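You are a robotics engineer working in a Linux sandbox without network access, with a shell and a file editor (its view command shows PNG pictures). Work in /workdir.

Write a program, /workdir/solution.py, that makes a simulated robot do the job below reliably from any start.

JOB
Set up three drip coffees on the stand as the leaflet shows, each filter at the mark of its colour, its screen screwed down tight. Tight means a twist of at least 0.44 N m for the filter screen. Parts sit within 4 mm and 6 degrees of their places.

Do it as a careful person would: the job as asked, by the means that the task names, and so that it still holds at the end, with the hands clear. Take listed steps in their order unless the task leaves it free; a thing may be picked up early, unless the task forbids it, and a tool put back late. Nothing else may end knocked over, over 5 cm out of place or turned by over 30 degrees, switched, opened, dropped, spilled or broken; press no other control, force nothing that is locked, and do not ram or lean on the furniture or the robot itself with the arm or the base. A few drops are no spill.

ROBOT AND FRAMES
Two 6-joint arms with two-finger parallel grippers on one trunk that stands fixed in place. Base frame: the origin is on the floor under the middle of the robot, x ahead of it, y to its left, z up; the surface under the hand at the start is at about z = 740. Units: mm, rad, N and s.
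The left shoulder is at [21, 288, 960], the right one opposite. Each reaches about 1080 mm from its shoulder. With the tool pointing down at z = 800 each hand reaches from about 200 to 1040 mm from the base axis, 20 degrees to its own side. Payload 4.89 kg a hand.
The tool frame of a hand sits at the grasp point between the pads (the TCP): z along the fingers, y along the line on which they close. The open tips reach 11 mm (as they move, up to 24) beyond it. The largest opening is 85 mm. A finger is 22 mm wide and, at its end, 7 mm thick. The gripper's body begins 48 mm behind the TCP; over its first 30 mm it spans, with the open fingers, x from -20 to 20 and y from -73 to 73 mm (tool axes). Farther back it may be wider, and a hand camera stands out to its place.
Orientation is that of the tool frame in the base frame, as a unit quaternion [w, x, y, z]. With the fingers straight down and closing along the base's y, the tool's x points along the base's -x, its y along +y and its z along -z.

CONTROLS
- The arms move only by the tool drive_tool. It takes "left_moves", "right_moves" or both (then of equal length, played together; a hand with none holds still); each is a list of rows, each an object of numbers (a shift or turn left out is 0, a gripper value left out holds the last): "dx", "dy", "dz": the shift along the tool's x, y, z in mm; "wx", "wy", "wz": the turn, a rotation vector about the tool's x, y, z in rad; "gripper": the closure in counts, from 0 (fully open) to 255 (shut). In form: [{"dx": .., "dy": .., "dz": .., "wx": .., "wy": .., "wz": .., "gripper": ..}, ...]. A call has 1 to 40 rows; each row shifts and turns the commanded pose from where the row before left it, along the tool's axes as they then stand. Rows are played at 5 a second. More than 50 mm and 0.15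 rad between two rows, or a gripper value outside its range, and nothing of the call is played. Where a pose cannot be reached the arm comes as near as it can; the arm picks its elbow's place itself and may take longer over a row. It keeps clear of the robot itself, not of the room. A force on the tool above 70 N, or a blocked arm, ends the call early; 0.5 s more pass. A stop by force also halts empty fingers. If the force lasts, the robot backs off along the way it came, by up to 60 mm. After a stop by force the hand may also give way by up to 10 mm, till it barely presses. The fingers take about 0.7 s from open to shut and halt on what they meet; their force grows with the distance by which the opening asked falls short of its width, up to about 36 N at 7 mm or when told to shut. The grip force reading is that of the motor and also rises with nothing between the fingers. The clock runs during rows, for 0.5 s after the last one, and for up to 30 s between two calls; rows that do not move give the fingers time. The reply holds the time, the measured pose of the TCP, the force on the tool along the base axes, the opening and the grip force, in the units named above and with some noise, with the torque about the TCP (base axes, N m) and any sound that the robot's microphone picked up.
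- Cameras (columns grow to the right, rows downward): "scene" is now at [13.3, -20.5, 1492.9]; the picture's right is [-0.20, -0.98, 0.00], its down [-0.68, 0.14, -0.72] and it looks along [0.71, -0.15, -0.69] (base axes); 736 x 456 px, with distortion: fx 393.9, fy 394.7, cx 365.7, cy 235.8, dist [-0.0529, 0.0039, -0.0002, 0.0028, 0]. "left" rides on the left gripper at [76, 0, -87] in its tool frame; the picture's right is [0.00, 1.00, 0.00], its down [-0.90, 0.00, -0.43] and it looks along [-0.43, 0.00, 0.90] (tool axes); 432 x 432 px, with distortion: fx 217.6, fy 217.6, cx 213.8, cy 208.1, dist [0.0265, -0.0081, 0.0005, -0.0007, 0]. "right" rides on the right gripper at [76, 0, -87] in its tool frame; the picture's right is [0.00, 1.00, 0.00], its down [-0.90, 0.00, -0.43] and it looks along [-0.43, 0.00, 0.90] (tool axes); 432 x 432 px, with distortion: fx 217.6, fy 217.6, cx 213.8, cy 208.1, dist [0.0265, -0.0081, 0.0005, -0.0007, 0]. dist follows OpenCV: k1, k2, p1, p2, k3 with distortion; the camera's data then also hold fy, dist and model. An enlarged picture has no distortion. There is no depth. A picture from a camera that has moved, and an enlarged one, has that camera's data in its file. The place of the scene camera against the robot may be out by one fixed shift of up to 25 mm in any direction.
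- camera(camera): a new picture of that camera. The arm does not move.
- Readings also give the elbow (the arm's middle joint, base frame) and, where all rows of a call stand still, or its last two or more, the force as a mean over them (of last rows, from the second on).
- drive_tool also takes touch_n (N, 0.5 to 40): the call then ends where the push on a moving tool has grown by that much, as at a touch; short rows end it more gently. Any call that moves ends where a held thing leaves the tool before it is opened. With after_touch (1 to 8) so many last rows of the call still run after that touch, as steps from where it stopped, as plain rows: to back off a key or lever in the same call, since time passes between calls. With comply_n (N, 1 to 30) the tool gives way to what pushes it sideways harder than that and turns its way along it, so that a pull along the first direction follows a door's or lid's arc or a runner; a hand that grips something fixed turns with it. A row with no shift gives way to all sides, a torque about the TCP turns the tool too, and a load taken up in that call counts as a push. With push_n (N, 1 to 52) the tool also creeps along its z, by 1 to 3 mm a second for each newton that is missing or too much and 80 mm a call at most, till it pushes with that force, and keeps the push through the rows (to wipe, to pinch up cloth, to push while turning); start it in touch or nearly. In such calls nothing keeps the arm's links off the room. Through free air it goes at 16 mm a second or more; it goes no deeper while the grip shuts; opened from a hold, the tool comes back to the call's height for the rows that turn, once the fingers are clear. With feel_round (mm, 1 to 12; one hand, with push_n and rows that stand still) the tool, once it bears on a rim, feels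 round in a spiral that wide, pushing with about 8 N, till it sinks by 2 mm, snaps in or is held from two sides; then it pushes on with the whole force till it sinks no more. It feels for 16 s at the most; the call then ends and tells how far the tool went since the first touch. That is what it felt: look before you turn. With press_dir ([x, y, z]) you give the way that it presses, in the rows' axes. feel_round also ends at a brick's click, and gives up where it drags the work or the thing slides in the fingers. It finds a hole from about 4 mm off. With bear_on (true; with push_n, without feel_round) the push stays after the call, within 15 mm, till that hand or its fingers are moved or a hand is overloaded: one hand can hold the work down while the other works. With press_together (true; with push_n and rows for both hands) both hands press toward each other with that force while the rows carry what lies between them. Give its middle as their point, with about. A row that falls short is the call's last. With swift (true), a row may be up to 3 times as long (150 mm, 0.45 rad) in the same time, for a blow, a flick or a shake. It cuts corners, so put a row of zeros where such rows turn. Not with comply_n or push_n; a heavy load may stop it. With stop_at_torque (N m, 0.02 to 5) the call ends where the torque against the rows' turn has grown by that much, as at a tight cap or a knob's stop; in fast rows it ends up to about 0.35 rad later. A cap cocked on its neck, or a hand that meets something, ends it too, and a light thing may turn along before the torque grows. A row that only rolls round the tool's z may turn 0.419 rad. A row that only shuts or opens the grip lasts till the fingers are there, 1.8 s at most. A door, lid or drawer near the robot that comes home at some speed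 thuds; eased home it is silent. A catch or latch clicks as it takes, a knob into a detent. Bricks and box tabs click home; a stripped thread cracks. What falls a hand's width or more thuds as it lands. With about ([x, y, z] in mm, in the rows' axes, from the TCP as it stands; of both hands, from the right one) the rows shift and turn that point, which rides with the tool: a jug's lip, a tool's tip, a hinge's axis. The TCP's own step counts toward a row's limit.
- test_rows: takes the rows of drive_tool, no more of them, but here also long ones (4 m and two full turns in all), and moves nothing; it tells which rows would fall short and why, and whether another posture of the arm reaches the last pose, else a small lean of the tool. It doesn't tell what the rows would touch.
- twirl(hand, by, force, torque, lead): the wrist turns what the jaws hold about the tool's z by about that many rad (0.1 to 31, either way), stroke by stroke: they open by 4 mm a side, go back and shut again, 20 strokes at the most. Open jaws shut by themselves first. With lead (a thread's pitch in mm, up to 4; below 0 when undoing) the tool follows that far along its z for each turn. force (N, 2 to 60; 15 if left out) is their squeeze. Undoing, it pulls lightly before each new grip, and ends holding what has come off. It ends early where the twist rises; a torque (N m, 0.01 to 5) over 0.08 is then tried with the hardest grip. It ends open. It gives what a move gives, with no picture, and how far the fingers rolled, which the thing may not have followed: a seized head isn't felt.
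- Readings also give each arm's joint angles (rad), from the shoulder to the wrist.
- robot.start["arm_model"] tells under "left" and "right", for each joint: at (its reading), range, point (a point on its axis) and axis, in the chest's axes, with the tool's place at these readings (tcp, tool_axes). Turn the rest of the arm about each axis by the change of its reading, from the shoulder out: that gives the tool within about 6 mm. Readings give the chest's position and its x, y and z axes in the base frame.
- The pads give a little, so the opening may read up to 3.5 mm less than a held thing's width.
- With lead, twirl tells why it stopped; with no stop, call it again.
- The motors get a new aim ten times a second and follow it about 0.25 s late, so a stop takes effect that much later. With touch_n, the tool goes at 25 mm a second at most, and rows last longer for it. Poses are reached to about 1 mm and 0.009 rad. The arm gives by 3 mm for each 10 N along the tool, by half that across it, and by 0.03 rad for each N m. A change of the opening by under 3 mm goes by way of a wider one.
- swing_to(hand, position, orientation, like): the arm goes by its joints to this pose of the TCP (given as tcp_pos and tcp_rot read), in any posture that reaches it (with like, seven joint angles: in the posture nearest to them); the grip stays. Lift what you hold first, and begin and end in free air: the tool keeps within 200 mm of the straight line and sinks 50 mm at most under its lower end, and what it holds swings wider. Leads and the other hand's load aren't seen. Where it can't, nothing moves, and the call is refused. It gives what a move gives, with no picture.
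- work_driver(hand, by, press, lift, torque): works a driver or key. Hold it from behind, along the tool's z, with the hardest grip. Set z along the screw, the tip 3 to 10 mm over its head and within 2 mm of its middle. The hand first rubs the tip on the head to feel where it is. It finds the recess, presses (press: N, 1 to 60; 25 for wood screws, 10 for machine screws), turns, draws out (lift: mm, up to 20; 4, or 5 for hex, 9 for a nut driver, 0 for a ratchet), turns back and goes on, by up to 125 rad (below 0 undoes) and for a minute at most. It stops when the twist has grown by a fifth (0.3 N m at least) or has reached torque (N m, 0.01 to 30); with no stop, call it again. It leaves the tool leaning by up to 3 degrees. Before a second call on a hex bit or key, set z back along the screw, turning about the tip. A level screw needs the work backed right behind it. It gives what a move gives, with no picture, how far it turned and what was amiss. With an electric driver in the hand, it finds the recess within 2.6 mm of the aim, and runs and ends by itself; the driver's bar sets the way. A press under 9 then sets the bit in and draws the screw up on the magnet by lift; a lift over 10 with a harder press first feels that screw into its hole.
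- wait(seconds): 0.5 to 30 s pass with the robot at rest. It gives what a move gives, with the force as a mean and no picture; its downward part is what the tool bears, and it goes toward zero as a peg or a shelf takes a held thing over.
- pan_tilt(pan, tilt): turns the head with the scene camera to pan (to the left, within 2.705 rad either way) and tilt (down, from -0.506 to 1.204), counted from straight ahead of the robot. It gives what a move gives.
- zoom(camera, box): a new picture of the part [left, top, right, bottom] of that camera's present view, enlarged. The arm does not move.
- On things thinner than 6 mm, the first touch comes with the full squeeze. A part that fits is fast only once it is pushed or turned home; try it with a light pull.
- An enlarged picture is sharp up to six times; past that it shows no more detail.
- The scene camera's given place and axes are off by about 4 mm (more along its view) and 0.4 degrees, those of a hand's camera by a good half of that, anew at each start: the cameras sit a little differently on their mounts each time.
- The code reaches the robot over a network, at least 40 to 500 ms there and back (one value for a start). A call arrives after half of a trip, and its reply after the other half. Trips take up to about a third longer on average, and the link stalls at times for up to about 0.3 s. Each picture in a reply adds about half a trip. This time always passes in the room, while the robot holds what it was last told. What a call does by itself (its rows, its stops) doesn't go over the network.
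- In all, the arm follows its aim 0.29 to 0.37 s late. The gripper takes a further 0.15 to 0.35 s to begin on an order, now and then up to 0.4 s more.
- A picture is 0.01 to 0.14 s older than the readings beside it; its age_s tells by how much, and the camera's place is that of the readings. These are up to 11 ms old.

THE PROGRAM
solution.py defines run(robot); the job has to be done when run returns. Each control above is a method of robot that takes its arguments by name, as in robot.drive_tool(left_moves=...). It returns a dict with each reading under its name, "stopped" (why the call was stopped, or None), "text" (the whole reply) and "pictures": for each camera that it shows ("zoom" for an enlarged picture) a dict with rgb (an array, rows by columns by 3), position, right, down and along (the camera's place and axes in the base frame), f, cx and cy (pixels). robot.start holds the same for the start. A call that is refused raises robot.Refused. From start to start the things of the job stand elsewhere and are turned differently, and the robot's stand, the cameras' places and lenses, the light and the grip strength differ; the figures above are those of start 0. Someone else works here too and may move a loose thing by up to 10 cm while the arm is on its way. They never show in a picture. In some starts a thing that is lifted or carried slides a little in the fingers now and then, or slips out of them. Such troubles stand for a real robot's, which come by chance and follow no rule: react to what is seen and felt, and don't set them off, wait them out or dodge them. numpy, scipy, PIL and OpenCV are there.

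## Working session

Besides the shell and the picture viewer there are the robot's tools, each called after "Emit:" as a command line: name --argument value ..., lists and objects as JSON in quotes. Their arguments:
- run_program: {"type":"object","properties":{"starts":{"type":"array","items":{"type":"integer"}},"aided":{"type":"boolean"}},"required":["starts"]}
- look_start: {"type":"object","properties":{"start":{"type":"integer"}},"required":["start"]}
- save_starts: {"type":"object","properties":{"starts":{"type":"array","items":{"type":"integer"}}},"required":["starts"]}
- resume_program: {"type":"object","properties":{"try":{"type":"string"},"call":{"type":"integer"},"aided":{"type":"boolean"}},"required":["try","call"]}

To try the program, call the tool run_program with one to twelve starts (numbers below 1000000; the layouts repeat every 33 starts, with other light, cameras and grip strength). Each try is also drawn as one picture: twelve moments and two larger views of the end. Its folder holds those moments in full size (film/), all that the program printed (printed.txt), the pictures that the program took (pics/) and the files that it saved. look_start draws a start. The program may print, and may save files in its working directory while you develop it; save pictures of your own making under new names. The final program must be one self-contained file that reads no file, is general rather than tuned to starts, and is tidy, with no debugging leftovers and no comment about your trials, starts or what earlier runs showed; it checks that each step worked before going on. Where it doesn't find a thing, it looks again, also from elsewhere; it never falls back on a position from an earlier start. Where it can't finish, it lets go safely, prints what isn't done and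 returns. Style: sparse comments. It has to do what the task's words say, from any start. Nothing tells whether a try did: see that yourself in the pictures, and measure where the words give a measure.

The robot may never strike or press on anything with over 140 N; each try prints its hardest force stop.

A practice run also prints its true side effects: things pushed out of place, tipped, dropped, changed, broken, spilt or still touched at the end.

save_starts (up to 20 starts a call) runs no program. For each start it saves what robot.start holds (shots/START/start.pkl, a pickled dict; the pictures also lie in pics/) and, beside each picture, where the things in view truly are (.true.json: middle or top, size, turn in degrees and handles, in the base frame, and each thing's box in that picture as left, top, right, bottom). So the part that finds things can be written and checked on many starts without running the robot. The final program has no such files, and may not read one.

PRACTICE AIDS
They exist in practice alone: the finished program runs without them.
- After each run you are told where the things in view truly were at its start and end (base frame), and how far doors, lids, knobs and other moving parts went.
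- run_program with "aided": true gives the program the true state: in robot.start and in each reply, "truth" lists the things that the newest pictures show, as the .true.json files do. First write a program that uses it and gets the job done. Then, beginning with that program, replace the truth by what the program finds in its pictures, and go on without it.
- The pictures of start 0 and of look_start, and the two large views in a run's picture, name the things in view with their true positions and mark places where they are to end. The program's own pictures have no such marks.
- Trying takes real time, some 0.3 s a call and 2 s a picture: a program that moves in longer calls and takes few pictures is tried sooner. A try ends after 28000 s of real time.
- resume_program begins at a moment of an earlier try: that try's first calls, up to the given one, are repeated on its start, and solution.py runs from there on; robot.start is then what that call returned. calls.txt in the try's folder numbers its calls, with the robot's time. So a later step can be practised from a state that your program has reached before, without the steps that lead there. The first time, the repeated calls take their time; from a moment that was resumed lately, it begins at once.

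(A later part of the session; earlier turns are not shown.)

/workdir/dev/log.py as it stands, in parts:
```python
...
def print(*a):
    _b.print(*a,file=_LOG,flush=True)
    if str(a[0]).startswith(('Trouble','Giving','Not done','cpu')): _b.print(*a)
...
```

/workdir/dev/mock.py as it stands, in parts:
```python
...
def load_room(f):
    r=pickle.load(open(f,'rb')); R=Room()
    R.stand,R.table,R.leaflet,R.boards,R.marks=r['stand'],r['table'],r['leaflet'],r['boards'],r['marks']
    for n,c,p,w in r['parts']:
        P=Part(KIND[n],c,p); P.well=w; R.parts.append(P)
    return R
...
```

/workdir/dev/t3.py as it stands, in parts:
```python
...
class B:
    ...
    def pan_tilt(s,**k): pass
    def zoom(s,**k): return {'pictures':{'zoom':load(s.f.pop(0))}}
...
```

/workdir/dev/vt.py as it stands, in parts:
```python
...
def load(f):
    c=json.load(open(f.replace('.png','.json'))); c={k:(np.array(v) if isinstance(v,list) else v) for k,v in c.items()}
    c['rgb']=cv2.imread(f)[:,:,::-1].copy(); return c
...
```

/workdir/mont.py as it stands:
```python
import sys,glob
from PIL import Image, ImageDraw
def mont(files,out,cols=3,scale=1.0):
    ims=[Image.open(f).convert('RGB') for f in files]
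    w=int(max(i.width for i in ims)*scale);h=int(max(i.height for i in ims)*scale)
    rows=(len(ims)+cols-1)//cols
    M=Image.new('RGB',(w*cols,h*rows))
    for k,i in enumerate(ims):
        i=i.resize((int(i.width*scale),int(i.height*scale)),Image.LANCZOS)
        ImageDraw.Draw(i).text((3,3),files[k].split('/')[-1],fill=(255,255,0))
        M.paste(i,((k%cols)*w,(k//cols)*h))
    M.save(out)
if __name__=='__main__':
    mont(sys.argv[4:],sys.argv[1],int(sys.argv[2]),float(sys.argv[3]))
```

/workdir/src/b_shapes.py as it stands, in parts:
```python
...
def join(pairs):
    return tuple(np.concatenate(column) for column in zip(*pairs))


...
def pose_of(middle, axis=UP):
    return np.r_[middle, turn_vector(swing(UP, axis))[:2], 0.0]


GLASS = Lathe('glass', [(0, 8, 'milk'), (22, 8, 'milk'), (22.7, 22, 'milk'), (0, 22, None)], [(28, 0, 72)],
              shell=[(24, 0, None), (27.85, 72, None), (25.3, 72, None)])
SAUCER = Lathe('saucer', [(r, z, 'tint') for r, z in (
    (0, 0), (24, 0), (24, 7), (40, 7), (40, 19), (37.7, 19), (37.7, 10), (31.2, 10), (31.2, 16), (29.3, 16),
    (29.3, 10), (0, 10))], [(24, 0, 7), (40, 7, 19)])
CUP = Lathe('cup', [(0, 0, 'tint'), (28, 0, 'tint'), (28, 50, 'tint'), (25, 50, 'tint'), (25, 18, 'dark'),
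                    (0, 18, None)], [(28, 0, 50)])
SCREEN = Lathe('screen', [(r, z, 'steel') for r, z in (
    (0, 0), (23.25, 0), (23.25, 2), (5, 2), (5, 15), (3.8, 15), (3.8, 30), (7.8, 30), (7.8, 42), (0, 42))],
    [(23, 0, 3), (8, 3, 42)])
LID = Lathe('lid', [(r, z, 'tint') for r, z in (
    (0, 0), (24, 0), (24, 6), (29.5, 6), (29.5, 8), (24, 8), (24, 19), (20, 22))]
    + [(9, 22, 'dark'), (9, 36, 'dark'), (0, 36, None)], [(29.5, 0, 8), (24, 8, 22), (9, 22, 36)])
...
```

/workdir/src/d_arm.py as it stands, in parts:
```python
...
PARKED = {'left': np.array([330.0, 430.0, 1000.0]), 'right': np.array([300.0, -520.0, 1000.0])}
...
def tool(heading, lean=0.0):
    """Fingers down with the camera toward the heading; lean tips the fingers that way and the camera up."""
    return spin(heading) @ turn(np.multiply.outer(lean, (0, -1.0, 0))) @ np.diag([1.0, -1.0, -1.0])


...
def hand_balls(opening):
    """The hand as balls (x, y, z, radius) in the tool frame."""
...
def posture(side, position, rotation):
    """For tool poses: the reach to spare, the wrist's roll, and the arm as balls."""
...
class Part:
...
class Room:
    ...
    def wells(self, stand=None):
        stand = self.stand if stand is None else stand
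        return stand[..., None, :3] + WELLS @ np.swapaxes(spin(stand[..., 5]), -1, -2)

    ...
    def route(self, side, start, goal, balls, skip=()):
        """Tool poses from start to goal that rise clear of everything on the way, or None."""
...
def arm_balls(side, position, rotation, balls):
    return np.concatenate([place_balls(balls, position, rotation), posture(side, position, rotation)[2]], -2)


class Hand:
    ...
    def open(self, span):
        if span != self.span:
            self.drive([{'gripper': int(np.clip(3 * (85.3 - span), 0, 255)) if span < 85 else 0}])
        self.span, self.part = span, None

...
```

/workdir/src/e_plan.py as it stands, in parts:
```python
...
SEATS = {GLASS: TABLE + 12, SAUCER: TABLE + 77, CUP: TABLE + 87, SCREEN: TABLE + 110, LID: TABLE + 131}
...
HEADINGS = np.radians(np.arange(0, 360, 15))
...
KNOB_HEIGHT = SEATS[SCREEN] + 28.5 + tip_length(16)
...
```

```bash
cd /workdir && grep -B4 -A4 -m2 "left hand was stopped" runs/018_start9/log.txt runs/018_start16/log.txt | cut -c10-260; echo; grep -B14 -A1 "glass does not sit" runs/018_start16/log.txt | cut -c1-170; ls runs/018_start9/film
```

```text
start9/log.txt-  946/1771 #466 TIGHTEN 2
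start9/log.txt-  screwing 18.6 right holder z [ 0.97  0.   -0.26] [  -2. -332.] -122
start9/log.txt-    #469 ['the left forearm leant on something, up to 66 N', 'hardest press of base, trunk or arm so far: 51 N', 'stops so far: 1']
start9/log.txt-    #469 STOP stopped in row 5 (left hand): the arm was blocked (forearm on something outside); the commanded pose is now the measured one
start9/log.txt:Trouble: the left hand was stopped on its way
start9/log.txt-    #470 ['the left forearm leant on something, up to 52 N', 'hardest press of base, trunk or arm so far: 51 N', 'stops so far: 2']
start9/log.txt-    #470 STOP stopped in row 2 (left hand): the arm was blocked; the commanded pose is now the measured one
start9/log.txt:Trouble: the left hand was stopped on its way
start9/log.txt-    #471 ['the left forearm leant on something, up to 37 N', 'hardest press of base, trunk or arm so far: 51 N', 'stops so far: 3']
start9/log.txt-    #471 STOP stopped in row 2 (left hand): the arm was blocked (forearm on something outside); the commanded pose is now the measured one
start9/log.txt-Trouble: the left hand was stopped on its way
start9/log.txt-    #472 ['the left forearm leant on something, up to 40 N', 'hardest press of base, trunk or arm so far: 51 N', 'stops so far: 4']

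start16/log.txt- 1182/2148 #580 TIGHTEN 2
start16/log.txt-  screwing 14.8 right holder z [ 0.97  0.   -0.26] [  -2. -332.] -122
start16/log.txt-    #583 ['the left forearm leant on something, up to 56 N', 'hardest press of base, trunk or arm so far: 55 N', 'stops so far: 1']
start16/log.txt-    #583 STOP stopped in row 4 (left hand): the arm was blocked (forearm on something outside); the commanded pose is now the measured one
start16/log.txt:Trouble: the left hand was stopped on its way
start16/log.txt-    #584 ['the left forearm leant on something, up to 61 N', 'hardest press of base, trunk or arm so far: 55 N', 'stops so far: 2']
start16/log.txt-    #584 STOP stopped in row 2 (left hand): the arm was blocked; the commanded pose is now the measured one
start16/log.txt:Trouble: the left hand was stopped on its way
start16/log.txt-    #585 ['the left forearm leant on something, up to 59 N', 'hardest press of base, trunk or arm so far: 55 N', 'stops so far: 3']
start16/log.txt-    #585 STOP stopped in row 2 (left hand): the arm was blocked; the commanded pose is now the measured one
start16/log.txt-Trouble: the left hand was stopped on its way
start16/log.txt-    #586 ['the left forearm leant on something, up to 29 N', 'hardest press of base, trunk or arm so far: 55 N', 'stops so far: 3']

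  187/ 422 #73 PICK glass [943. 156. 781.] left head 315 lean 20
  #78 measure glass 0.72 [934.4 154.8 779.6] moved [-0.6  0.1 -2.6] tilt 0.7 truth d=[-0.6 -0.2 -4.4] tilt 0
    feel left False short [-0.8  0.1 -0.1] F [0.6, 0.1, -0.5]
  227/ 465 #82 PLACE glass [ 853.8 -159.7  788. ] 2 head 300
  stand [847.22 -65.97 752.     0.     0.     4.7 ] truth d=[0.2 0.  0. ] tilt 0
  #86 measure glass 0.67 [ 855.3 -160.4  815. ] moved [0.  0.2 1.9] tilt 0.3 truth d=[ 0.3  0.6 -3. ] tilt 1
    held [-5.9 -0.1 25.5] [ 19.2  -0.5 -54. ] open 53.4
    aim [-0.21  0.12]
    feel left False short [ 0.3 -0.3  1.7] F [-0.5, 0.4, 1.1]
  #91 measure glass 0.67 [ 852.8 -160.1  814.2] moved [-0.2  0.8 -0.1] tilt 1.0 truth d=[-1.2  1.9 -2.8] tilt 1
    held [-6.6 -0.3 25.4] [ 20.5  -0.5 -53.5] open 53.4
    aim [-0.24 -0.23]
    feel left True short [ 0.1 -0.4  6.6] F [0.0, 0.7, 0.2]
  #96 measure glass 0.79 [ 853.3 -160.5  789.6] moved [-0.7 -0.4  0.8] tilt 5.8 truth d=[ 0.3 -0.5 -0.4] tilt 5
Trouble: the glass does not sit right
  257/ 566 #103 stand [847.22 -65.97 752.     0.     0.     4.7 ] ['red', 'gold', 'blue'] table [659.34 -65.52   0.  ] leaflet [ 1.0342e+03 -3.9740e+01  3.0000e-02] board
00_0s.png
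01_50s.png
02_101s.png
03_133s.png
04_170s.png
05_258s.png
06_323s.png
07_448s.png
08_554s.png
09_689s.png
10_958s.png
11_1039s.png
```

View /workdir/runs/018_start9/film.png

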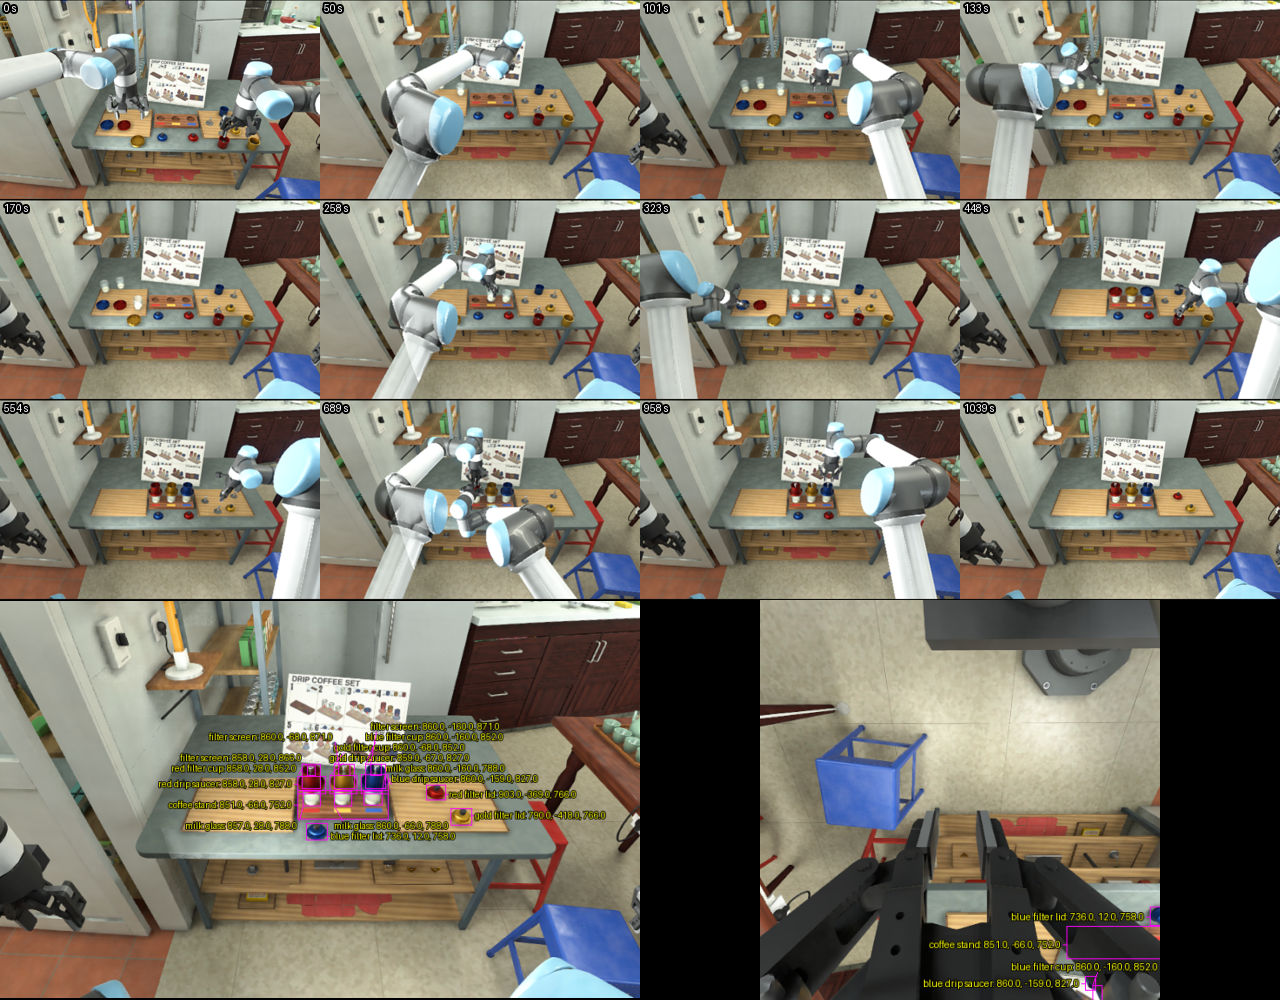

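```bash
cd /workdir && python - <<'E'
import pickle,numpy as np
for s in range(20):
    d=pickle.load(open(f'shots/{s}/start.pkl','rb')); print(s,d['head pan, tilt'],end='; ')
E
python mont.py /tmp/m.png 2 0.9 shots/9/pics/000_scene.png shots/9/pics/000_left.png runs/018_start9/film/11_1039s.png shots/16/pics/000_scene.png; grep -h "table \[" runs/018_start*/log.txt | cut -c1-140 | awk '{ $1="";$2=""; print}' | grep -o "table.*leaf" | uniq | head -40 | tr '\n' ' '
```

```text
0 [-0.202, 0.761]; 1 [-0.056, 0.73]; 2 [-0.206, 0.737]; 3 [-0.176, 0.808]; 4 [-0.22, 0.747]; 5 [-0.021, 0.744]; 6 [-0.113, 0.754]; 7 [-0.021, 0.733]; 8 [-0.134, 0.787]; 9 [0.028, 0.616]; 10 [-0.133, 0.759]; 11 [-0.037, 0.756]; 12 [-0.072, 0.757]; 13 [0.059, 0.66]; 14 [-0.253, 0.785]; 15 [0.0, 0.738]; 16 [-0.037, 0.724]; 17 [-0.176, 0.742]; 18 [-0.037, 0.766]; 19 [-0.192, 0.735]; table [ 603.46 -136.89 0. ] leaf table [ 608.32 -121.84 0. ] leaf table [ 608.28 -121.73 0. ] leaf table [ 608.28 -121.94 0. ] leaf table [ 608.27 -121.79 0. ] leaf table [ 608.29 -121.77 0. ] leaf table [ 608.29 -121.76 0. ] leaf table [ 608.25 -121.78 0. ] leaf table [ 608.26 -121.68 0. ] leaf table [ 608.3 -121.89 0. ] leaf table [642.52 -62.94 0. ] leaf table [659.14 -64.15 0. ] leaf table [ 6.5524e+02 -6.4480e+01 1.0000e-02] leaf table [ 6.5837e+02 -7.2280e+01 1.0000e-02] leaf table [ 611.4 -130.74 0. ] leaf table [ 609.02 -118.11 0. ] leaf table [ 609.16 -117.47 0. ] leaf table [ 609.21 -117.5 0. ] leaf table [ 609.18 -117.28 0. ] leaf table [ 593.16 -117.71 0. ] leaf table [ 608.97 -118.02 0. ] leaf table [ 608.97 -117.94 0. ] leaf table [ 609.11 -117.32 0. ] leaf table [ 608.96 -117.97 0. ] leaf table [662.49 -55.19 0. ] leaf table [659.47 -65.31 0. ] leaf table [659.34 -65.35 0. ] leaf table [659.34 -65.52 0. ] leaf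 table [ 6.5957e+02 -6.5700e+01 -1.0000e-02] leaf table [ 6.5948e+02 -6.5810e+01 -1.0000e-02] leaf table [ 6.5957e+02 -6.5280e+01 -1.0000e-02] leaf table [ 6.5958e+02 -6.5170e+01 -1.0000e-02] leaf table [ 597.27 -176.12 0. ] leaf table [ 609.29 -170.14 0. ] leaf table [ 594. -170.68 0. ] leaf table [ 596.64 -122.52 0. ] leaf table [ 592.65 -116.6 0. ] leaf table [ 609.34 -116.71 0. ] leaf table [ 609.18 -116.73 0. ] leaf table [ 592.76 -116.37 0. ] leaf 
```

View /tmp/m.png

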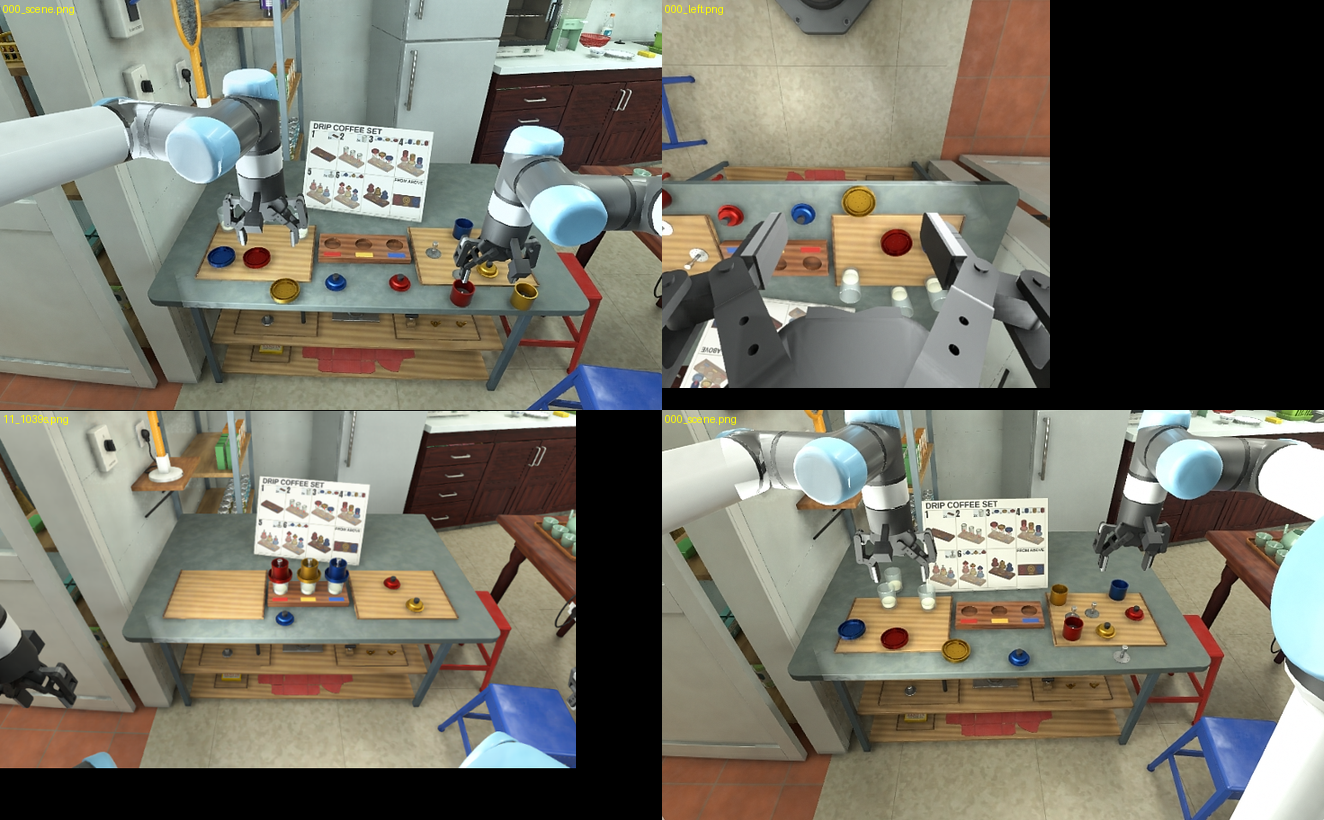

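```bash
cd /workdir && cat > dev/t4.py <<'E'
import sys; sys.path.insert(0,'/workdir/dev')
from mock import *
R=load_room('/workdir/runs/018_start9/room.pkl'); R.parts=[]
rot=tool(0,np.radians(-70)); 
for h in HEADINGS:
    r=tool(h,np.radians(-75))
    if abs(r[0,2]-.97)<.01: rot=r
p=np.array([860,-160,860.])-70*rot[:,2]
P,Q=R.route('left',(PARKED['left'],tool(np.pi)),(p,rot),hand_balls(72))
sp,ro,b=posture('left',P,Q)
np.set_printoptions(linewidth=200,suppress=True)
for i in range(0,10): print(np.round(P[i]),np.round(b[i,[0,3,6,8,10,12],:3]).astype(int).tolist())
E
python dev/t4.py; cat > solution.py <<'E'
def run(robot):
    for pan,tilt in ((0.9,0.75),(1.5,0.7),(0.9,0.1),(-0.9,0.7),(-1.5,0.7)):
        robot.pan_tilt(pan=pan,tilt=tilt)
        robot.zoom(camera='scene',box=[0,0,736,456])
    robot.zoom(camera='left',box=[0,0,432,432])
E
```

```text
[ 330.  430. 1000.] [[330, 430, 1242], [169, 500, 1242], [254, 364, 1242], [79, 424, 1260], [-19, 362, 1278], [-151, 281, 1302]]
[354. 399. 994.] [[338, 399, 1235], [187, 489, 1229], [253, 343, 1229], [90, 426, 1254], [-15, 378, 1278], [-155, 315, 1312]]
[379. 368. 987.] [[345, 368, 1227], [208, 476, 1214], [255, 323, 1214], [106, 427, 1247], [-2, 393, 1281], [-146, 349, 1325]]
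[403. 337. 981.] [[353, 337, 1218], [231, 461, 1197], [260, 304, 1197], [127, 425, 1240], [19, 405, 1283], [-125, 380, 1341]]
[427. 306. 974.] [[361, 306, 1207], [256, 443, 1180], [267, 283, 1180], [152, 419, 1233], [47, 412, 1286], [-92, 403, 1356]]
[452. 275. 968.] [[370, 275, 1196], [281, 422, 1162], [275, 262, 1162], [181, 409, 1224], [81, 412, 1287], [-51, 417, 1370]]
[476. 244. 962.] [[379, 244, 1183], [306, 398, 1143], [286, 240, 1143], [211, 393, 1214], [118, 405, 1285], [-6, 421, 1380]]
[500. 213. 955.] [[388, 213, 1169], [331, 372, 1124], [298, 216, 1124], [242, 374, 1202], [156, 392, 1280], [41, 417, 1385]]
[525. 182. 949.] [[398, 182, 1155], [356, 344, 1104], [311, 190, 1104], [272, 351, 1188], [193, 374, 1272], [87, 405, 1384]]
[549. 151. 942.] [[408, 151, 1139], [380, 314, 1084], [325, 164, 1084], [301, 325, 1172], [228, 351, 1260], [131, 387, 1378]]
```

Emit:
run_program --starts '[9]' --aided true

```text
start 9: the program ran to its end; ended at 13 s after 11 calls; force stops 0; side effects: none; picture: runs/019_start9/film.png
truly, at the start (base frame, mm): coffee stand middle [875.0, -70.0, 752.0], turned -90.0 degrees; milk glass middle [967.0, 367.0, 784.0], turned 121.0 degrees; red drip saucer middle [815.0, 245.0, 757.0], turned -90.0 degrees; red filter cup middle [692.0, -319.0, 765.0], turned -86.0 degrees; red filter lid middle [740.0, -164.0, 758.0], turned 12.0 degrees; milk glass middle [935.0, 127.0, 784.0], turned 167.0 degrees; gold drip saucer middle [699.0, 148.0, 749.0], turned -67.0 degrees; gold filter cup middle [682.0, -477.0, 765.0], turned 163.0 degrees; gold filter lid middle [790.0, -418.0, 766.0], turned -20.0 degrees; milk glass middle [1015.0, 272.0, 776.0], turned -68.0 degrees; blue drip saucer middle [815.0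, 350.0, 757.0], turned -90.0 degrees; blue filter cup middle [951.0, -385.0, 773.0], turned -90.0 degrees; blue filter lid middle [736.0, 12.0, 758.0], turned 122.0 degrees; filter screen middle [865.0, -280.0, 769.0], turned -90.0 degrees; filter screen middle [774.0, -339.0, 769.0], turned -79.0 degrees; filter screen middle [915.0, -478.0, 769.0], turned 119.0 degrees
truly, at the end (base frame, mm): coffee stand middle [875.0, -70.0, 752.0], turned -90.0 degrees; milk glass middle [967.0, 367.0, 784.0], turned 121.0 degrees; red drip saucer middle [815.0, 245.0, 757.0], turned -90.0 degrees; red filter cup middle [692.0, -319.0, 765.0], turned -86.0 degrees; red filter lid middle [740.0, -164.0, 758.0], turned 12.0 degrees; milk glass middle [935.0, 127.0, 784.0], turned 167.0 degrees; gold drip saucer middle [699.0, 148.0, 749.0], turned -67.0 degrees; gold filter cup middle [682.0, -477.0, 765.0], turned 163.0 degrees; gold filter lid middle [790.0, -418.0, 766.0], turned -20.0 degrees; milk glass middle [1015.0, 272.0, 776.0], turned -68.0 degrees; blue filter cup middle [951.0, -385.0, 773.0], turned -90.0 degrees; blue filter lid middle [736.0, 12.0, 758.0], turned 122.0 degrees; filter screen middle [865.0, -280.0, 769.0], turned -90.0 degrees; filter screen middle [774.0, -339.0, 769.0], turned -79.0 degrees; filter screen middle [915.0, -478.0, 769.0], turned 119.0 degrees; bamboo board middle [865.0, -385.0, 746.0], turned -90.0 degrees
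```

```bash
cd /workdir && cat >> dev/t4.py <<'E'
print()
R=load_room('/workdir/runs/018_start9/room.pkl'); R.parts=[p for p in R.parts if p.shape is LID]
R.stand[:2]=851,-66
for w in R.wells():
    for s in (GLASS,SAUCER,CUP,SCREEN):
        P=Part(s,'red',pose_of(np.r_[w[:2],SEATS[s]+s.height/2])); P.well=0; R.parts.append(P)
b=arm_balls('right',np.array([860,-160,KNOB_HEIGHT+20]),tool(np.radians(-2)),hand_balls(26)); R.other_arm=b[b[:,3]>5]
P,Q=R.route('left',(PARKED['left'],tool(np.pi)),(p,rot),hand_balls(72))
sp,ro,b=posture('left',P,Q)
for i in range(0,10): print(np.round(P[i]),np.round(b[i,[0,3,6,8,10,12],:3]).astype(int).tolist())
E
python dev/t4.py | tail -11;  python mont.py /tmp/m.png 2 0.9 runs/019_start9/pics/*zoom.png
```

```text
[ 330.  430. 1000.] [[330, 430, 1242], [169, 500, 1242], [254, 364, 1242], [79, 424, 1260], [-19, 362, 1278], [-151, 281, 1302]]
[354. 399. 994.] [[338, 399, 1235], [187, 489, 1229], [253, 343, 1229], [90, 426, 1254], [-15, 378, 1278], [-155, 315, 1312]]
[379. 368. 987.] [[345, 368, 1227], [208, 476, 1214], [255, 323, 1214], [105, 427, 1247], [-2, 393, 1281], [-146, 349, 1325]]
[403. 337. 981.] [[353, 337, 1218], [231, 461, 1198], [260, 304, 1198], [127, 425, 1240], [19, 405, 1283], [-125, 380, 1341]]
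[427. 306. 975.] [[361, 306, 1207], [256, 443, 1180], [267, 283, 1180], [152, 419, 1233], [47, 412, 1286], [-92, 403, 1356]]
[452. 275. 968.] [[370, 275, 1196], [281, 422, 1162], [275, 262, 1162], [181, 409, 1225], [81, 412, 1287], [-52, 417, 1370]]
[476. 244. 962.] [[379, 244, 1183], [306, 398, 1144], [286, 240, 1144], [211, 393, 1214], [118, 405, 1285], [-6, 421, 1380]]
[500. 213. 955.] [[388, 213, 1170], [331, 372, 1124], [298, 216, 1124], [242, 374, 1202], [156, 392, 1280], [41, 417, 1385]]
[525. 182. 949.] [[398, 182, 1155], [356, 344, 1104], [311, 190, 1104], [272, 351, 1188], [193, 374, 1272], [87, 405, 1384]]
[549. 151. 943.] [[408, 151, 1140], [380, 314, 1084], [325, 164, 1084], [301, 325, 1172], [228, 352, 1260], [130, 387, 1378]]
```

View /tmp/m.png

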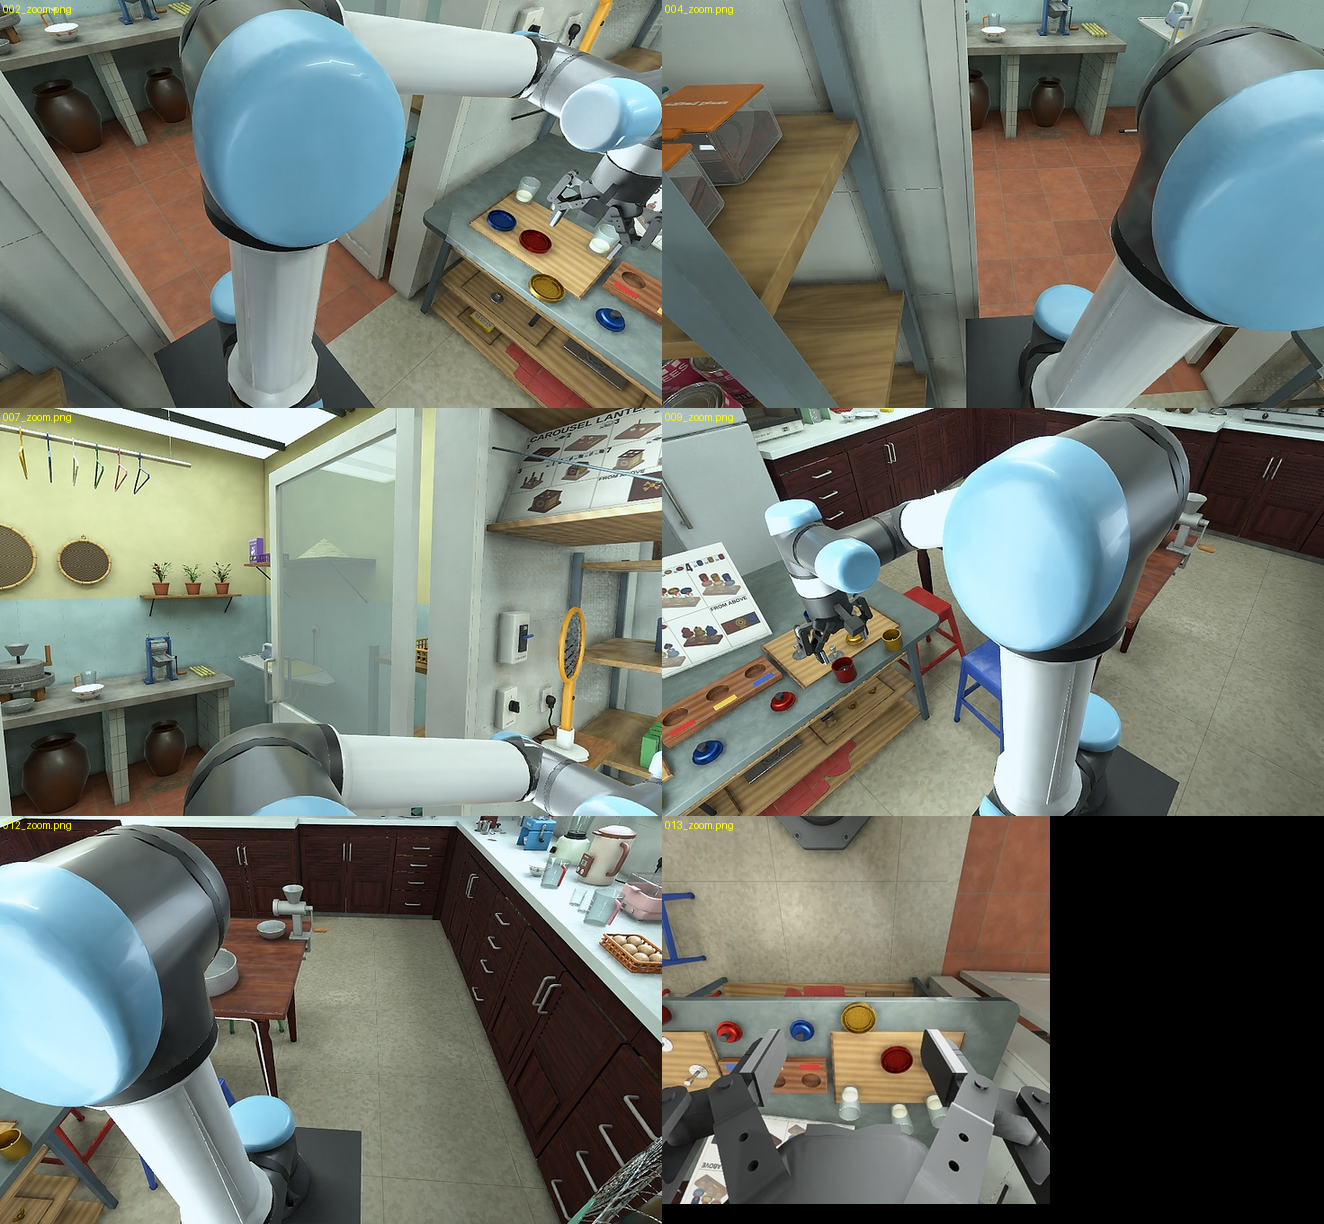

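```bash
cd /workdir && cat > dev/tw.py <<'E'
import re,sys
for f in sys.argv[1:]:
    print('==',f); cur=[]
    def flush():
        global cur
        if len(cur)>1: print('   F%.0f'%cur[-1][2],' '.join('%.0f'%(100*(a-b)/2) for a,b,_,_ in cur[1:]),'| diff %.2f'%(sum(a+b for a,b,_,_ in cur)/len(cur)),cur[0][3],cur[-1][3])
        cur=[]
    for l in open(f):
        m=re.match(r'\s+tw (\w+) (\S+) (\S+) \[\S+ \S+ (\S+)\] \[.*?\] \S+ (.*)',l)
        if m and float(m[4])>25: cur.append((float(m[2]),float(m[3]),float(m[4]),m[5]))
        else:
            flush()
            if 'TIGHTEN' in l or 'screwing' in l and 'Not' not in l or 'get tight' in l: print(l.rstrip()[:100])
E
python dev/tw.py runs/018_start{1,2,7,8,9,11,16}/log.txt | cut -c1-170
```

```text
== runs/018_start1/log.txt
  480/1031 #279 TIGHTEN 2
  screwing 24.2 left holder z [ 0.84 -0.48 -0.26] [323.  -7.] 163
   F42 22 36 46 52 52 51 45 45 45 42 40 40 44 47 49 45 46 44 42 40 | diff -0.01 ([('cup', -78.0), ('een', 147.0)], 328) ([('cup', -79.0), ('een', 135.0)], 348)
   F50 29 34 36 43 49 54 52 | diff -0.01 ([('cup', -78.0), ('een', 135.0)], 360) ([('cup', -79.0), ('een', 134.0)], 367)
== runs/018_start2/log.txt
  462/ 965 #239 TIGHTEN 0
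  screwing 14.4 right holder z [ 0.84 -0.48 -0.26] [   4. -326.] -196
   F42 24 32 34 31 35 32 38 42 48 49 44 45 46 39 46 40 40 42 50 50 | diff 0.05 ([('cup', 58.0), ('een', -19.0)], 290) ([('cup', 57.0), ('een', -30.0)], 310)
   F51 38 40 40 39 40 42 42 41 46 52 58 | diff 0.03 ([('cup', 58.0), ('een', -29.0)], 322) ([('cup', 57.0), ('een', -31.0)], 333)
== runs/018_start7/log.txt
  551/1124 #290 TIGHTEN 0
  screwing 17.4 left holder z [ 0.97  0.   -0.26] [324.  -6.] 194
   F43 23 36 40 38 35 28 39 44 48 45 42 40 41 38 32 37 42 46 45 48 | diff -0.01 ([('cup', 166.0), ('een', 107.0)], 341) ([('cup', 165.0), ('een', 95.0)], 361)
   F50 45 50 48 44 42 38 41 41 44 51 52 47 45 40 40 41 47 52 50 51 | diff -0.02 ([('cup', 165.0), ('een', 95.0)], 371) ([('cup', 164.0), ('een', 93.0)], 391)
   F52 41 46 48 46 42 40 37 43 49 50 46 48 45 43 43 44 46 51 51 52 | diff -0.02 ([('cup', 165.0), ('een', 94.0)], 402) ([('cup', 164.0), ('een', 93.0)], 422)
Trouble: the screen does not get tight
  782/1711 #443 TIGHTEN 0
  screwing 17.4 left holder z [ 0.97  0.   -0.26] [324.  -6.] 194
   F43 36 40 40 36 31 36 37 38 45 45 44 42 44 39 38 40 38 44 45 44 | diff 0.00 ([('cup', 165.0), ('een', 93.0)], 473) ([('cup', 164.0), ('een', 92.0)], 493)
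   F53 42 50 46 48 45 40 40 42 46 52 48 52 48 46 43 44 47 50 50 50 | diff -0.02 ([('cup', 165.0), ('een', 93.0)], 504) ([('cup', 164.0), ('een', 92.0)], 524)
   F52 45 50 48 44 46 43 37 40 45 52 47 48 48 45 44 44 48 53 52 52 | diff -0.03 ([('cup', 165.0), ('een', 93.0)], 536) ([('cup', 164.0), ('een', 91.0)], 556)
Trouble: the screen does not get tight
  972/2165 #577 TIGHTEN 0
  screwing 17.4 left holder z [ 0.97  0.   -0.26] [324.  -6.] 194
   F42 38 45 44 42 36 35 35 34 41 46 45 43 45 40 37 37 39 40 48 48 | diff -0.02 ([('cup', 164.0), ('een', 92.0)], 597) ([('cup', 163.0), ('een', 91.0)], 617)
   F50 44 50 50 50 45 40 40 40 44 52 50 50 48 42 44 46 47 52 54 54 | diff -0.03 ([('cup', 164.0), ('een', 92.0)], 628) ([('cup', 163.0), ('een', 90.0)], 648)
== runs/018_start8/log.txt
  489/1005 #240 TIGHTEN 0
  screwing 15.3 right holder z [ 0.84 -0.48 -0.26] [   7. -323.] -153
   F42 0 6 8 15 23 30 32 39 43 44 45 45 42 38 36 33 36 36 45 43 | diff 0.03 ([('cup', -165.0), ('een', -113.0)], 291) ([('cup', -166.0), ('een', -138.0)], 311)
   F51 32 38 42 48 44 40 35 34 38 44 48 50 51 46 44 45 40 44 47 54 | diff 0.02 ([('cup', -165.0), ('een', -138.0)], 321) ([('cup', -166.0), ('een', -141.0)], 341)
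   F52 31 38 49 45 46 40 36 35 40 48 46 48 46 45 44 41 38 44 43 47 | diff 0.02 ([('cup', -166.0), ('een', -140.0)], 353) ([('cup', -167.0), ('een', -141.0)], 373)
Trouble: the screen does not get tight
  731/1660 #392 TIGHTEN 0
  screwing 15.3 right holder z [ 0.84 -0.48 -0.26] [   7. -323.] -153
   F40 27 38 44 46 40 40 38 34 36 38 45 46 44 44 42 39 34 34 42 47 | diff -0.02 ([('cup', -166.0), ('een', -141.0)], 420) ([('cup', -167.0), ('een', -142.0)], 440)
   F52 26 36 42 45 44 40 42 39 36 38 45 46 46 45 46 42 40 38 56 56 | diff 0.01 ([('cup', -166.0), ('een', -141.0)], 451) ([('cup', -167.0), ('een', -142.0)], 471)
  917/2020 #503 TIGHTEN 1
  screwing 14.5 right holder z [ 0.97  0.   -0.26] [   1. -329.] -149
   F42 2 9 15 22 28 32 36 42 38 34 30 34 37 44 48 50 50 46 42 43 | diff 0.03 ([('cup', -158.0), ('een', 58.0)], 555) ([('cup', -159.0), ('een', 25.0)], 575)
   F52 40 39 42 36 36 40 44 41 47 46 45 46 40 40 41 46 46 49 49 50 | diff -0.01 ([('cup', -159.0), ('een', 25.0)], 586) ([('cup', -160.0), ('een', 24.0)], 606)
   F52 34 40 38 40 36 39 42 48 50 48 45 46 39 40 43 45 44 48 54 50 | diff -0.01 ([('cup', -159.0), ('een', 25.0)], 617) ([('cup', -160.0), ('een', 23.0)], 637)
Trouble: the screen does not get tight
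 1164/2670 #656 TIGHTEN 1
  screwing 14.5 right holder z [ 0.97  0.   -0.26] [   1. -329.] -149
   F41 36 40 29 30 34 28 40 42 42 38 42 35 35 37 33 33 41 40 44 39 | diff 0.03 ([('cup', -160.0), ('een', 24.0)], 676) ([('cup', -164.0), ('een', 19.0)], 696)
   F53 41 45 43 40 41 40 38 42 49 54 52 | diff -0.01 ([('cup', -164.0), ('een', 20.0)], 706) ([('cup', -165.0), ('een', 19.0)], 717)
== runs/018_start9/log.txt
  585/1163 #282 TIGHTEN 0
  screwing 17.8 left holder z [ 0.93 -0.25 -0.26] [324.  -6.] 184
   F42 26 38 42 50 55 55 | diff 0.02 ([('cup', -72.0), ('een', -43.0)], 330) ([('cup', -73.0), ('een', -55.0)], 336)
  946/1771 #466 TIGHTEN 2
  screwing 18.6 right holder z [ 0.97  0.   -0.26] [  -2. -332.] -122
  971/1808 #479 TIGHTEN 2
 1016/1854 #496 TIGHTEN 2
  screwing 15.0 right holder z [ 0.97  0.   -0.26] [  -2. -332.] -122
== runs/018_start11/log.txt
  988/1765 #521 TIGHTEN 0
  screwing 15.0 right holder z [ 0.84 -0.48 -0.26] [   7. -323.] -153
   F42 26 34 40 40 38 36 34 31 32 36 45 46 45 44 42 38 38 33 40 42 | diff 0.03 ([('cup', -165.0), ('een', -11.0)], 577) ([('cup', -165.0), ('een', -22.0)], 597)
   F53 26 34 38 44 46 45 42 40 38 38 44 48 50 51 45 41 40 36 38 48 | diff -0.00 ([('cup', -165.0), ('een', -22.0)], 607) ([('cup', -166.0), ('een', -24.0)], 627)
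   F51 20 32 38 43 46 44 42 44 36 40 41 48 52 53 50 45 44 42 37 40 | diff 0.01 ([('cup', -165.0), ('een', -23.0)], 639) ([('cup', -166.0), ('een', -24.0)], 659)
Trouble: the screen does not get tight
 1253/2459 #678 TIGHTEN 0
  screwing 15.0 right holder z [ 0.84 -0.48 -0.26] [   7. -323.] -153
   F43 26 33 36 42 44 42 44 36 34 34 37 45 46 45 44 42 36 34 34 40 | diff -0.03 ([('cup', -165.0), ('een', -24.0)], 706) ([('cup', -166.0), ('een', -25.0)], 726)
   F52 29 40 42 52 48 47 45 40 40 40 42 47 49 50 50 49 46 43 41 48 | diff -0.01 ([('cup', -165.0), ('een', -24.0)], 737) ([('cup', -166.0), ('een', -25.0)], 757)
   F53 26 36 40 44 48 45 44 45 38 44 44 48 48 49 48 44 44 42 33 40 | diff -0.03 ([('cup', -165.0), ('een', -25.0)], 769) ([('cup', -166.0), ('een', -26.0)], 789)
Trouble: the screen does not get tight
 1468/3074 #810 TIGHTEN 0
  screwing 15.0 right holder z [ 0.84 -0.48 -0.26] [   7. -323.] -153
   F43 15 32 35 43 42 40 37 40 34 34 36 41 43 42 38 36 40 34 32 42 | diff 0.01 ([('cup', -165.0), ('een', -24.0)], 838) ([('cup', -166.0), ('een', -25.0)], 858)
   F52 19 31 36 40 44 47 44 40 40 40 39 44 50 52 46 45 38 34 36 41 | diff 0.03 ([('cup', -165.0), ('een', -25.0)], 868) ([('cup', -166.0), ('een', -25.0)], 888)
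   F52 27 32 38 40 46 44 45 43 40 40 40 44 50 50 48 45 41 35 32 41 | diff -0.00 ([('cup', -165.0), ('een', -25.0)], 899) ([('cup', -166.0), ('een', -26.0)], 919)
Trouble: the screen does not get tight
 1678/3597 #940 TIGHTEN 0
  screwing 15.0 right holder z [ 0.84 -0.48 -0.26] [   7. -323.] -153
   F42 16 26 36 38 38 40 42 38 36 33 30 43 44 44 45 41 38 35 34 36 | diff 0.02 ([('cup', -166.0), ('een', -25.0)], 963) ([('cup', -167.0), ('een', -26.0)], 983)
   F53 20 30 36 40 42 40 44 41 36 35 36 44 52 48 48 49 44 37 41 45 | diff 0.02 ([('cup', -166.0), ('een', -25.0)], 995) ([('cup', -167.0), ('een', -26.0)], 1015)
   F52 14 28 41 42 46 44 43 44 36 38 38 38 46 51 48 44 44 38 36 38 | diff 0.01 ([('cup', -166.0), ('een', -26.0)], 1026) ([('cup', -167.0), ('een', -27.0)], 1046)
Trouble: the screen does not get tight
 1887/3966 #1064 TIGHTEN 0
  screwing 15.0 right holder z [ 0.84 -0.48 -0.26] [   7. -323.] -153
   F42 19 25 32 38 42 43 42 40 36 30 34 42 43 44 45 41 36 30 22 34 | diff -0.00 ([('cup', -166.0), ('een', -25.0)], 1086) ([('cup', -166.0), ('een', -26.0)], 1106)
   F51 19 32 34 42 46 43 42 41 38 38 39 41 46 48 49 44 40 39 36 39 | diff 0.01 ([('cup', -166.0), ('een', -25.0)], 1117) ([('cup', -167.0), ('een', -26.0)], 1137)
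   F52 22 28 40 42 42 46 46 42 40 37 37 44 48 50 50 46 42 38 36 45 | diff 0.01 ([('cup', -166.0), ('een', -26.0)], 1148) ([('cup', -167.0), ('een', -26.0)], 1168)
Trouble: the screen does not get tight
Giving up: the screen does not get tight
== runs/018_start16/log.txt
  755/1370 #354 TIGHTEN 0
  screwing 17.4 left holder z [ 0.97  0.   -0.26] [324.  -6.] 194
   F42 24 38 40 48 42 40 38 34 37 45 48 48 44 40 38 34 29 40 43 48 | diff -0.04 ([('cup', -178.0), ('een', 158.0)], 405) ([('cup', -178.0), ('een', 146.0)], 425)
   F52 30 43 52 53 50 49 43 43 43 42 43 46 54 54 | diff -0.04 ([('cup', -178.0), ('een', 147.0)], 436) ([('cup', -179.0), ('een', 144.0)], 450)
 1182/2148 #580 TIGHTEN 2
  screwing 14.8 right holder z [ 0.97  0.   -0.26] [  -2. -332.] -122
 1205/2188 #592 TIGHTEN 2
  screwing 14.8 right holder z [ 0.97  0.   -0.26] [  -2. -332.] -122
```

```bash
cd /workdir && grep -l twirl runs/*/solution.py; for d in $(grep -l "twirl" runs/*/calls.txt); do echo $d; grep -i -A2 "twirl\|rolled" $(dirname $d)/printed.txt | cut -c1-330 | head -14; done; grep -A22 "#240 TIGHTEN" runs/018_start8/log.txt | cut -c1-150; sed -n '283,293p' runs/018_start8/calls.txt
```

```text
runs/006_start3/solution.py
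runs/007_start3/solution.py
runs/010_start3/solution.py
runs/006_start3/calls.txt
right twirl [831.3 -69.5 926.1] err [ 0.  -0.1 -3.4] [ 0.4 -0.1 39.8] F [0.1, -0.5, 0.6] T [0.0, 0.0, -0.01] open 0.0 t 101.8 ['fingers rolled: 2.443', 'strokes: 2', 'stopped: the grip shut on nothing']
    T coffee stand [825.0, -70.0, 752.0] -90.0 0 [740.0, 764.0] {}
    T red drip saucer [833.0, -70.0, 827.0] 100.0 0 [817.0, 836.0] {}
--
right twirl [831.3 -69.5 926.1] err [0. 0. 0.] [0. 0. 0.] F [-0.7, 0.4, -0.7] T [0.05, 0.02, -0.03] open 0.0 t 104.1 ['fingers rolled: 0.0', 'strokes: 0', 'stopped: the jaws are shut, and hold nothing']
    T coffee stand [825.0, -70.0, 752.0] -90.0 0 [740.0, 764.0] {}
    T red drip saucer [833.0, -70.0, 827.0] 100.0 0 [817.0, 836.0] {}
--
right twirl [831.3 -69.5 926. ] err [ 0.   0.  -0.1] [0. 0. 0.] F [0.1, 0.3, 0.3] T [-0.04, -0.01, -0.02] open 0.0 t 106.5 ['fingers rolled: 0.0', 'strokes: 0', 'stopped: the jaws are shut, and hold nothing']
    T coffee stand [825.0, -70.0, 752.0] -90.0 0 [740.0, 764.0] {}
    T red drip saucer [833.0, -70.0, 827.0] 100.0 0 [817.0, 836.0] {}
runs/007_start3/calls.txt
right twirl [832.4 -71.  901.6] err [ 0.4 -2.  -0.4] [  -0.8    1.1 -172.2] F [-1.0, 0.8, 0.5] T [0.01, -0.04, 0.01] open 23.1 t 164.5 ['fingers rolled: 6.301', 'strokes: 4']
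    T coffee stand [825.0, -70.0, 752.0] -90.0 0 [740.0, 764.0] {}
    T red drip saucer [833.0, -71.0, 827.0] -165.0 0 [817.0, 836.0] {}
--
right twirl [832.3 -70.7 902.3] err [-0.1  0.3  0.7] [-0.   0.  -1.3] F [-0.3, 0.4, 0.7] T [0.0, 0.01, 0.02] open 23.1 t 193.7 ['fingers rolled: 6.301', 'strokes: 4']
    T coffee stand [825.0, -70.0, 752.0] -90.0 0 [740.0, 764.0] {}
    T red drip saucer [834.0, -71.0, 827.0] -31.0 0 [817.0, 836.0] {}
runs/008_start3/calls.txt
runs/009_start3/calls.txt
runs/010_start3/calls.txt
right twirl [832.5 -69.8 898.7] err [ 0.   0.  -0.3] [ 1.000e-01  0.000e+00 -1.147e+02] F [1.2, 0.8, -0.6] T [-0.01, 0.0, 0.0] open 24.0 t 462.4 ['fingers rolled: 2.007', 'strokes: 2']
     [('er cup', [833.0, -69.0, 852.0], 139.0, 0), ('screen', [833.0, -69.0, 866.0], -30.0, 0)]
runs/011_start3/calls.txt
runs/012_start3/calls.txt
runs/013_start3/calls.txt
  489/1005 #240 TIGHTEN 0
  screwing 15.3 right holder z [ 0.84 -0.48 -0.26] [   7. -323.] -153
    aim [ 0.13 -0.13]
    feel left False short [0.9 0.5 0.9] F [-0.2, -0.3, 0.3]
    aim [-0.29 -0.18]
    tw False 0.02 -0.05 [0.2, -3.8, 1.8] [836.7, -24.1, 898.9] 15.6 ([('cup', -165.0), ('een', -109.0)], 254)
    aim [-0.07 -0.04]
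    tw False 0.05 -0.05 [-0.8, -2.8, 1.8] [836.6, -24.3, 898.2] 15.7 ([('cup', -165.0), ('een', -68.0)], 261)
    aim [ 0.59 -0.55]
    tw False 0.01 -0.02 [2.6, -3.1, 6.0] [836.4, -24.1, 897.6] 14.8 ([('cup', -165.0), ('een', -29.0)], 271)
    aim [ 0.34 -0.02]
    #281 STOP stopped in row 12 (right hand): the torque grew by the amount asked; the commanded pose is now the measured one
    tw True -0.05 0.05 [0.3, 1.3, -0.7] [836.4, -22.0, 896.0] 15.8 ([('cup', -165.0), ('een', -113.0)], 281)
    aim [-0.25  0.19]
    feel right True short [-1.2  0.3  4.4] F [-0.6, 0.8, 1.9]
    tw False -0.04 0.04 [-4.2, -2.9, 37.0] [836.0, -24.1, 871.5] 15.2 ([('cup', -165.0), ('een', -113.0)], 291)
    tw False 0.03 0.03 [-4.3, -4.8, 39.7] [836.0, -24.0, 871.5] 15.2 ([('cup', -165.0), ('een', -115.0)], 292)
    tw False 0.06 -0.05 [-4.8, -3.6, 40.9] [836.2, -24.1, 871.3] 15.2 ([('cup', -165.0), ('een', -119.0)], 293)
    tw False 0.11 -0.05 [-4.5, -4.3, 42.3] [836.2, -24.0, 871.3] 15.2 ([('cup', -165.0), ('een', -122.0)], 294)
    tw False 0.19 -0.1 [-5.5, -4.1, 41.3] [836.2, -24.0, 871.3] 15.2 ([('cup', -165.0), ('een', -125.0)], 295)
    tw False 0.28 -0.17 [-5.0, -4.1, 43.3] [836.2, -23.9, 871.2] 15.2 ([('cup', -165.0), ('een', -128.0)], 296)
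    tw False 0.32 -0.27 [-5.6, -4.9, 42.6] [836.4, -24.0, 871.3] 15.2 ([('cup', -166.0), ('een', -130.0)], 297)
    tw False 0.33 -0.3 [-4.5, -4.5, 43.5] [836.6, -23.9, 871.2] 15.2 ([('cup', -166.0), ('een', -132.0)], 298)
283 582.1 s drive_tool
284 583.4 s drive_tool
285 584.7 s drive_tool
286 586.0 s drive_tool
287 587.3 s drive_tool
288 588.6 s drive_tool
289 591.5 s drive_tool
290 593.0 s drive_tool
291 594.7 s drive_tool
292 595.8 s drive_tool
293 596.8 s drive_tool
```

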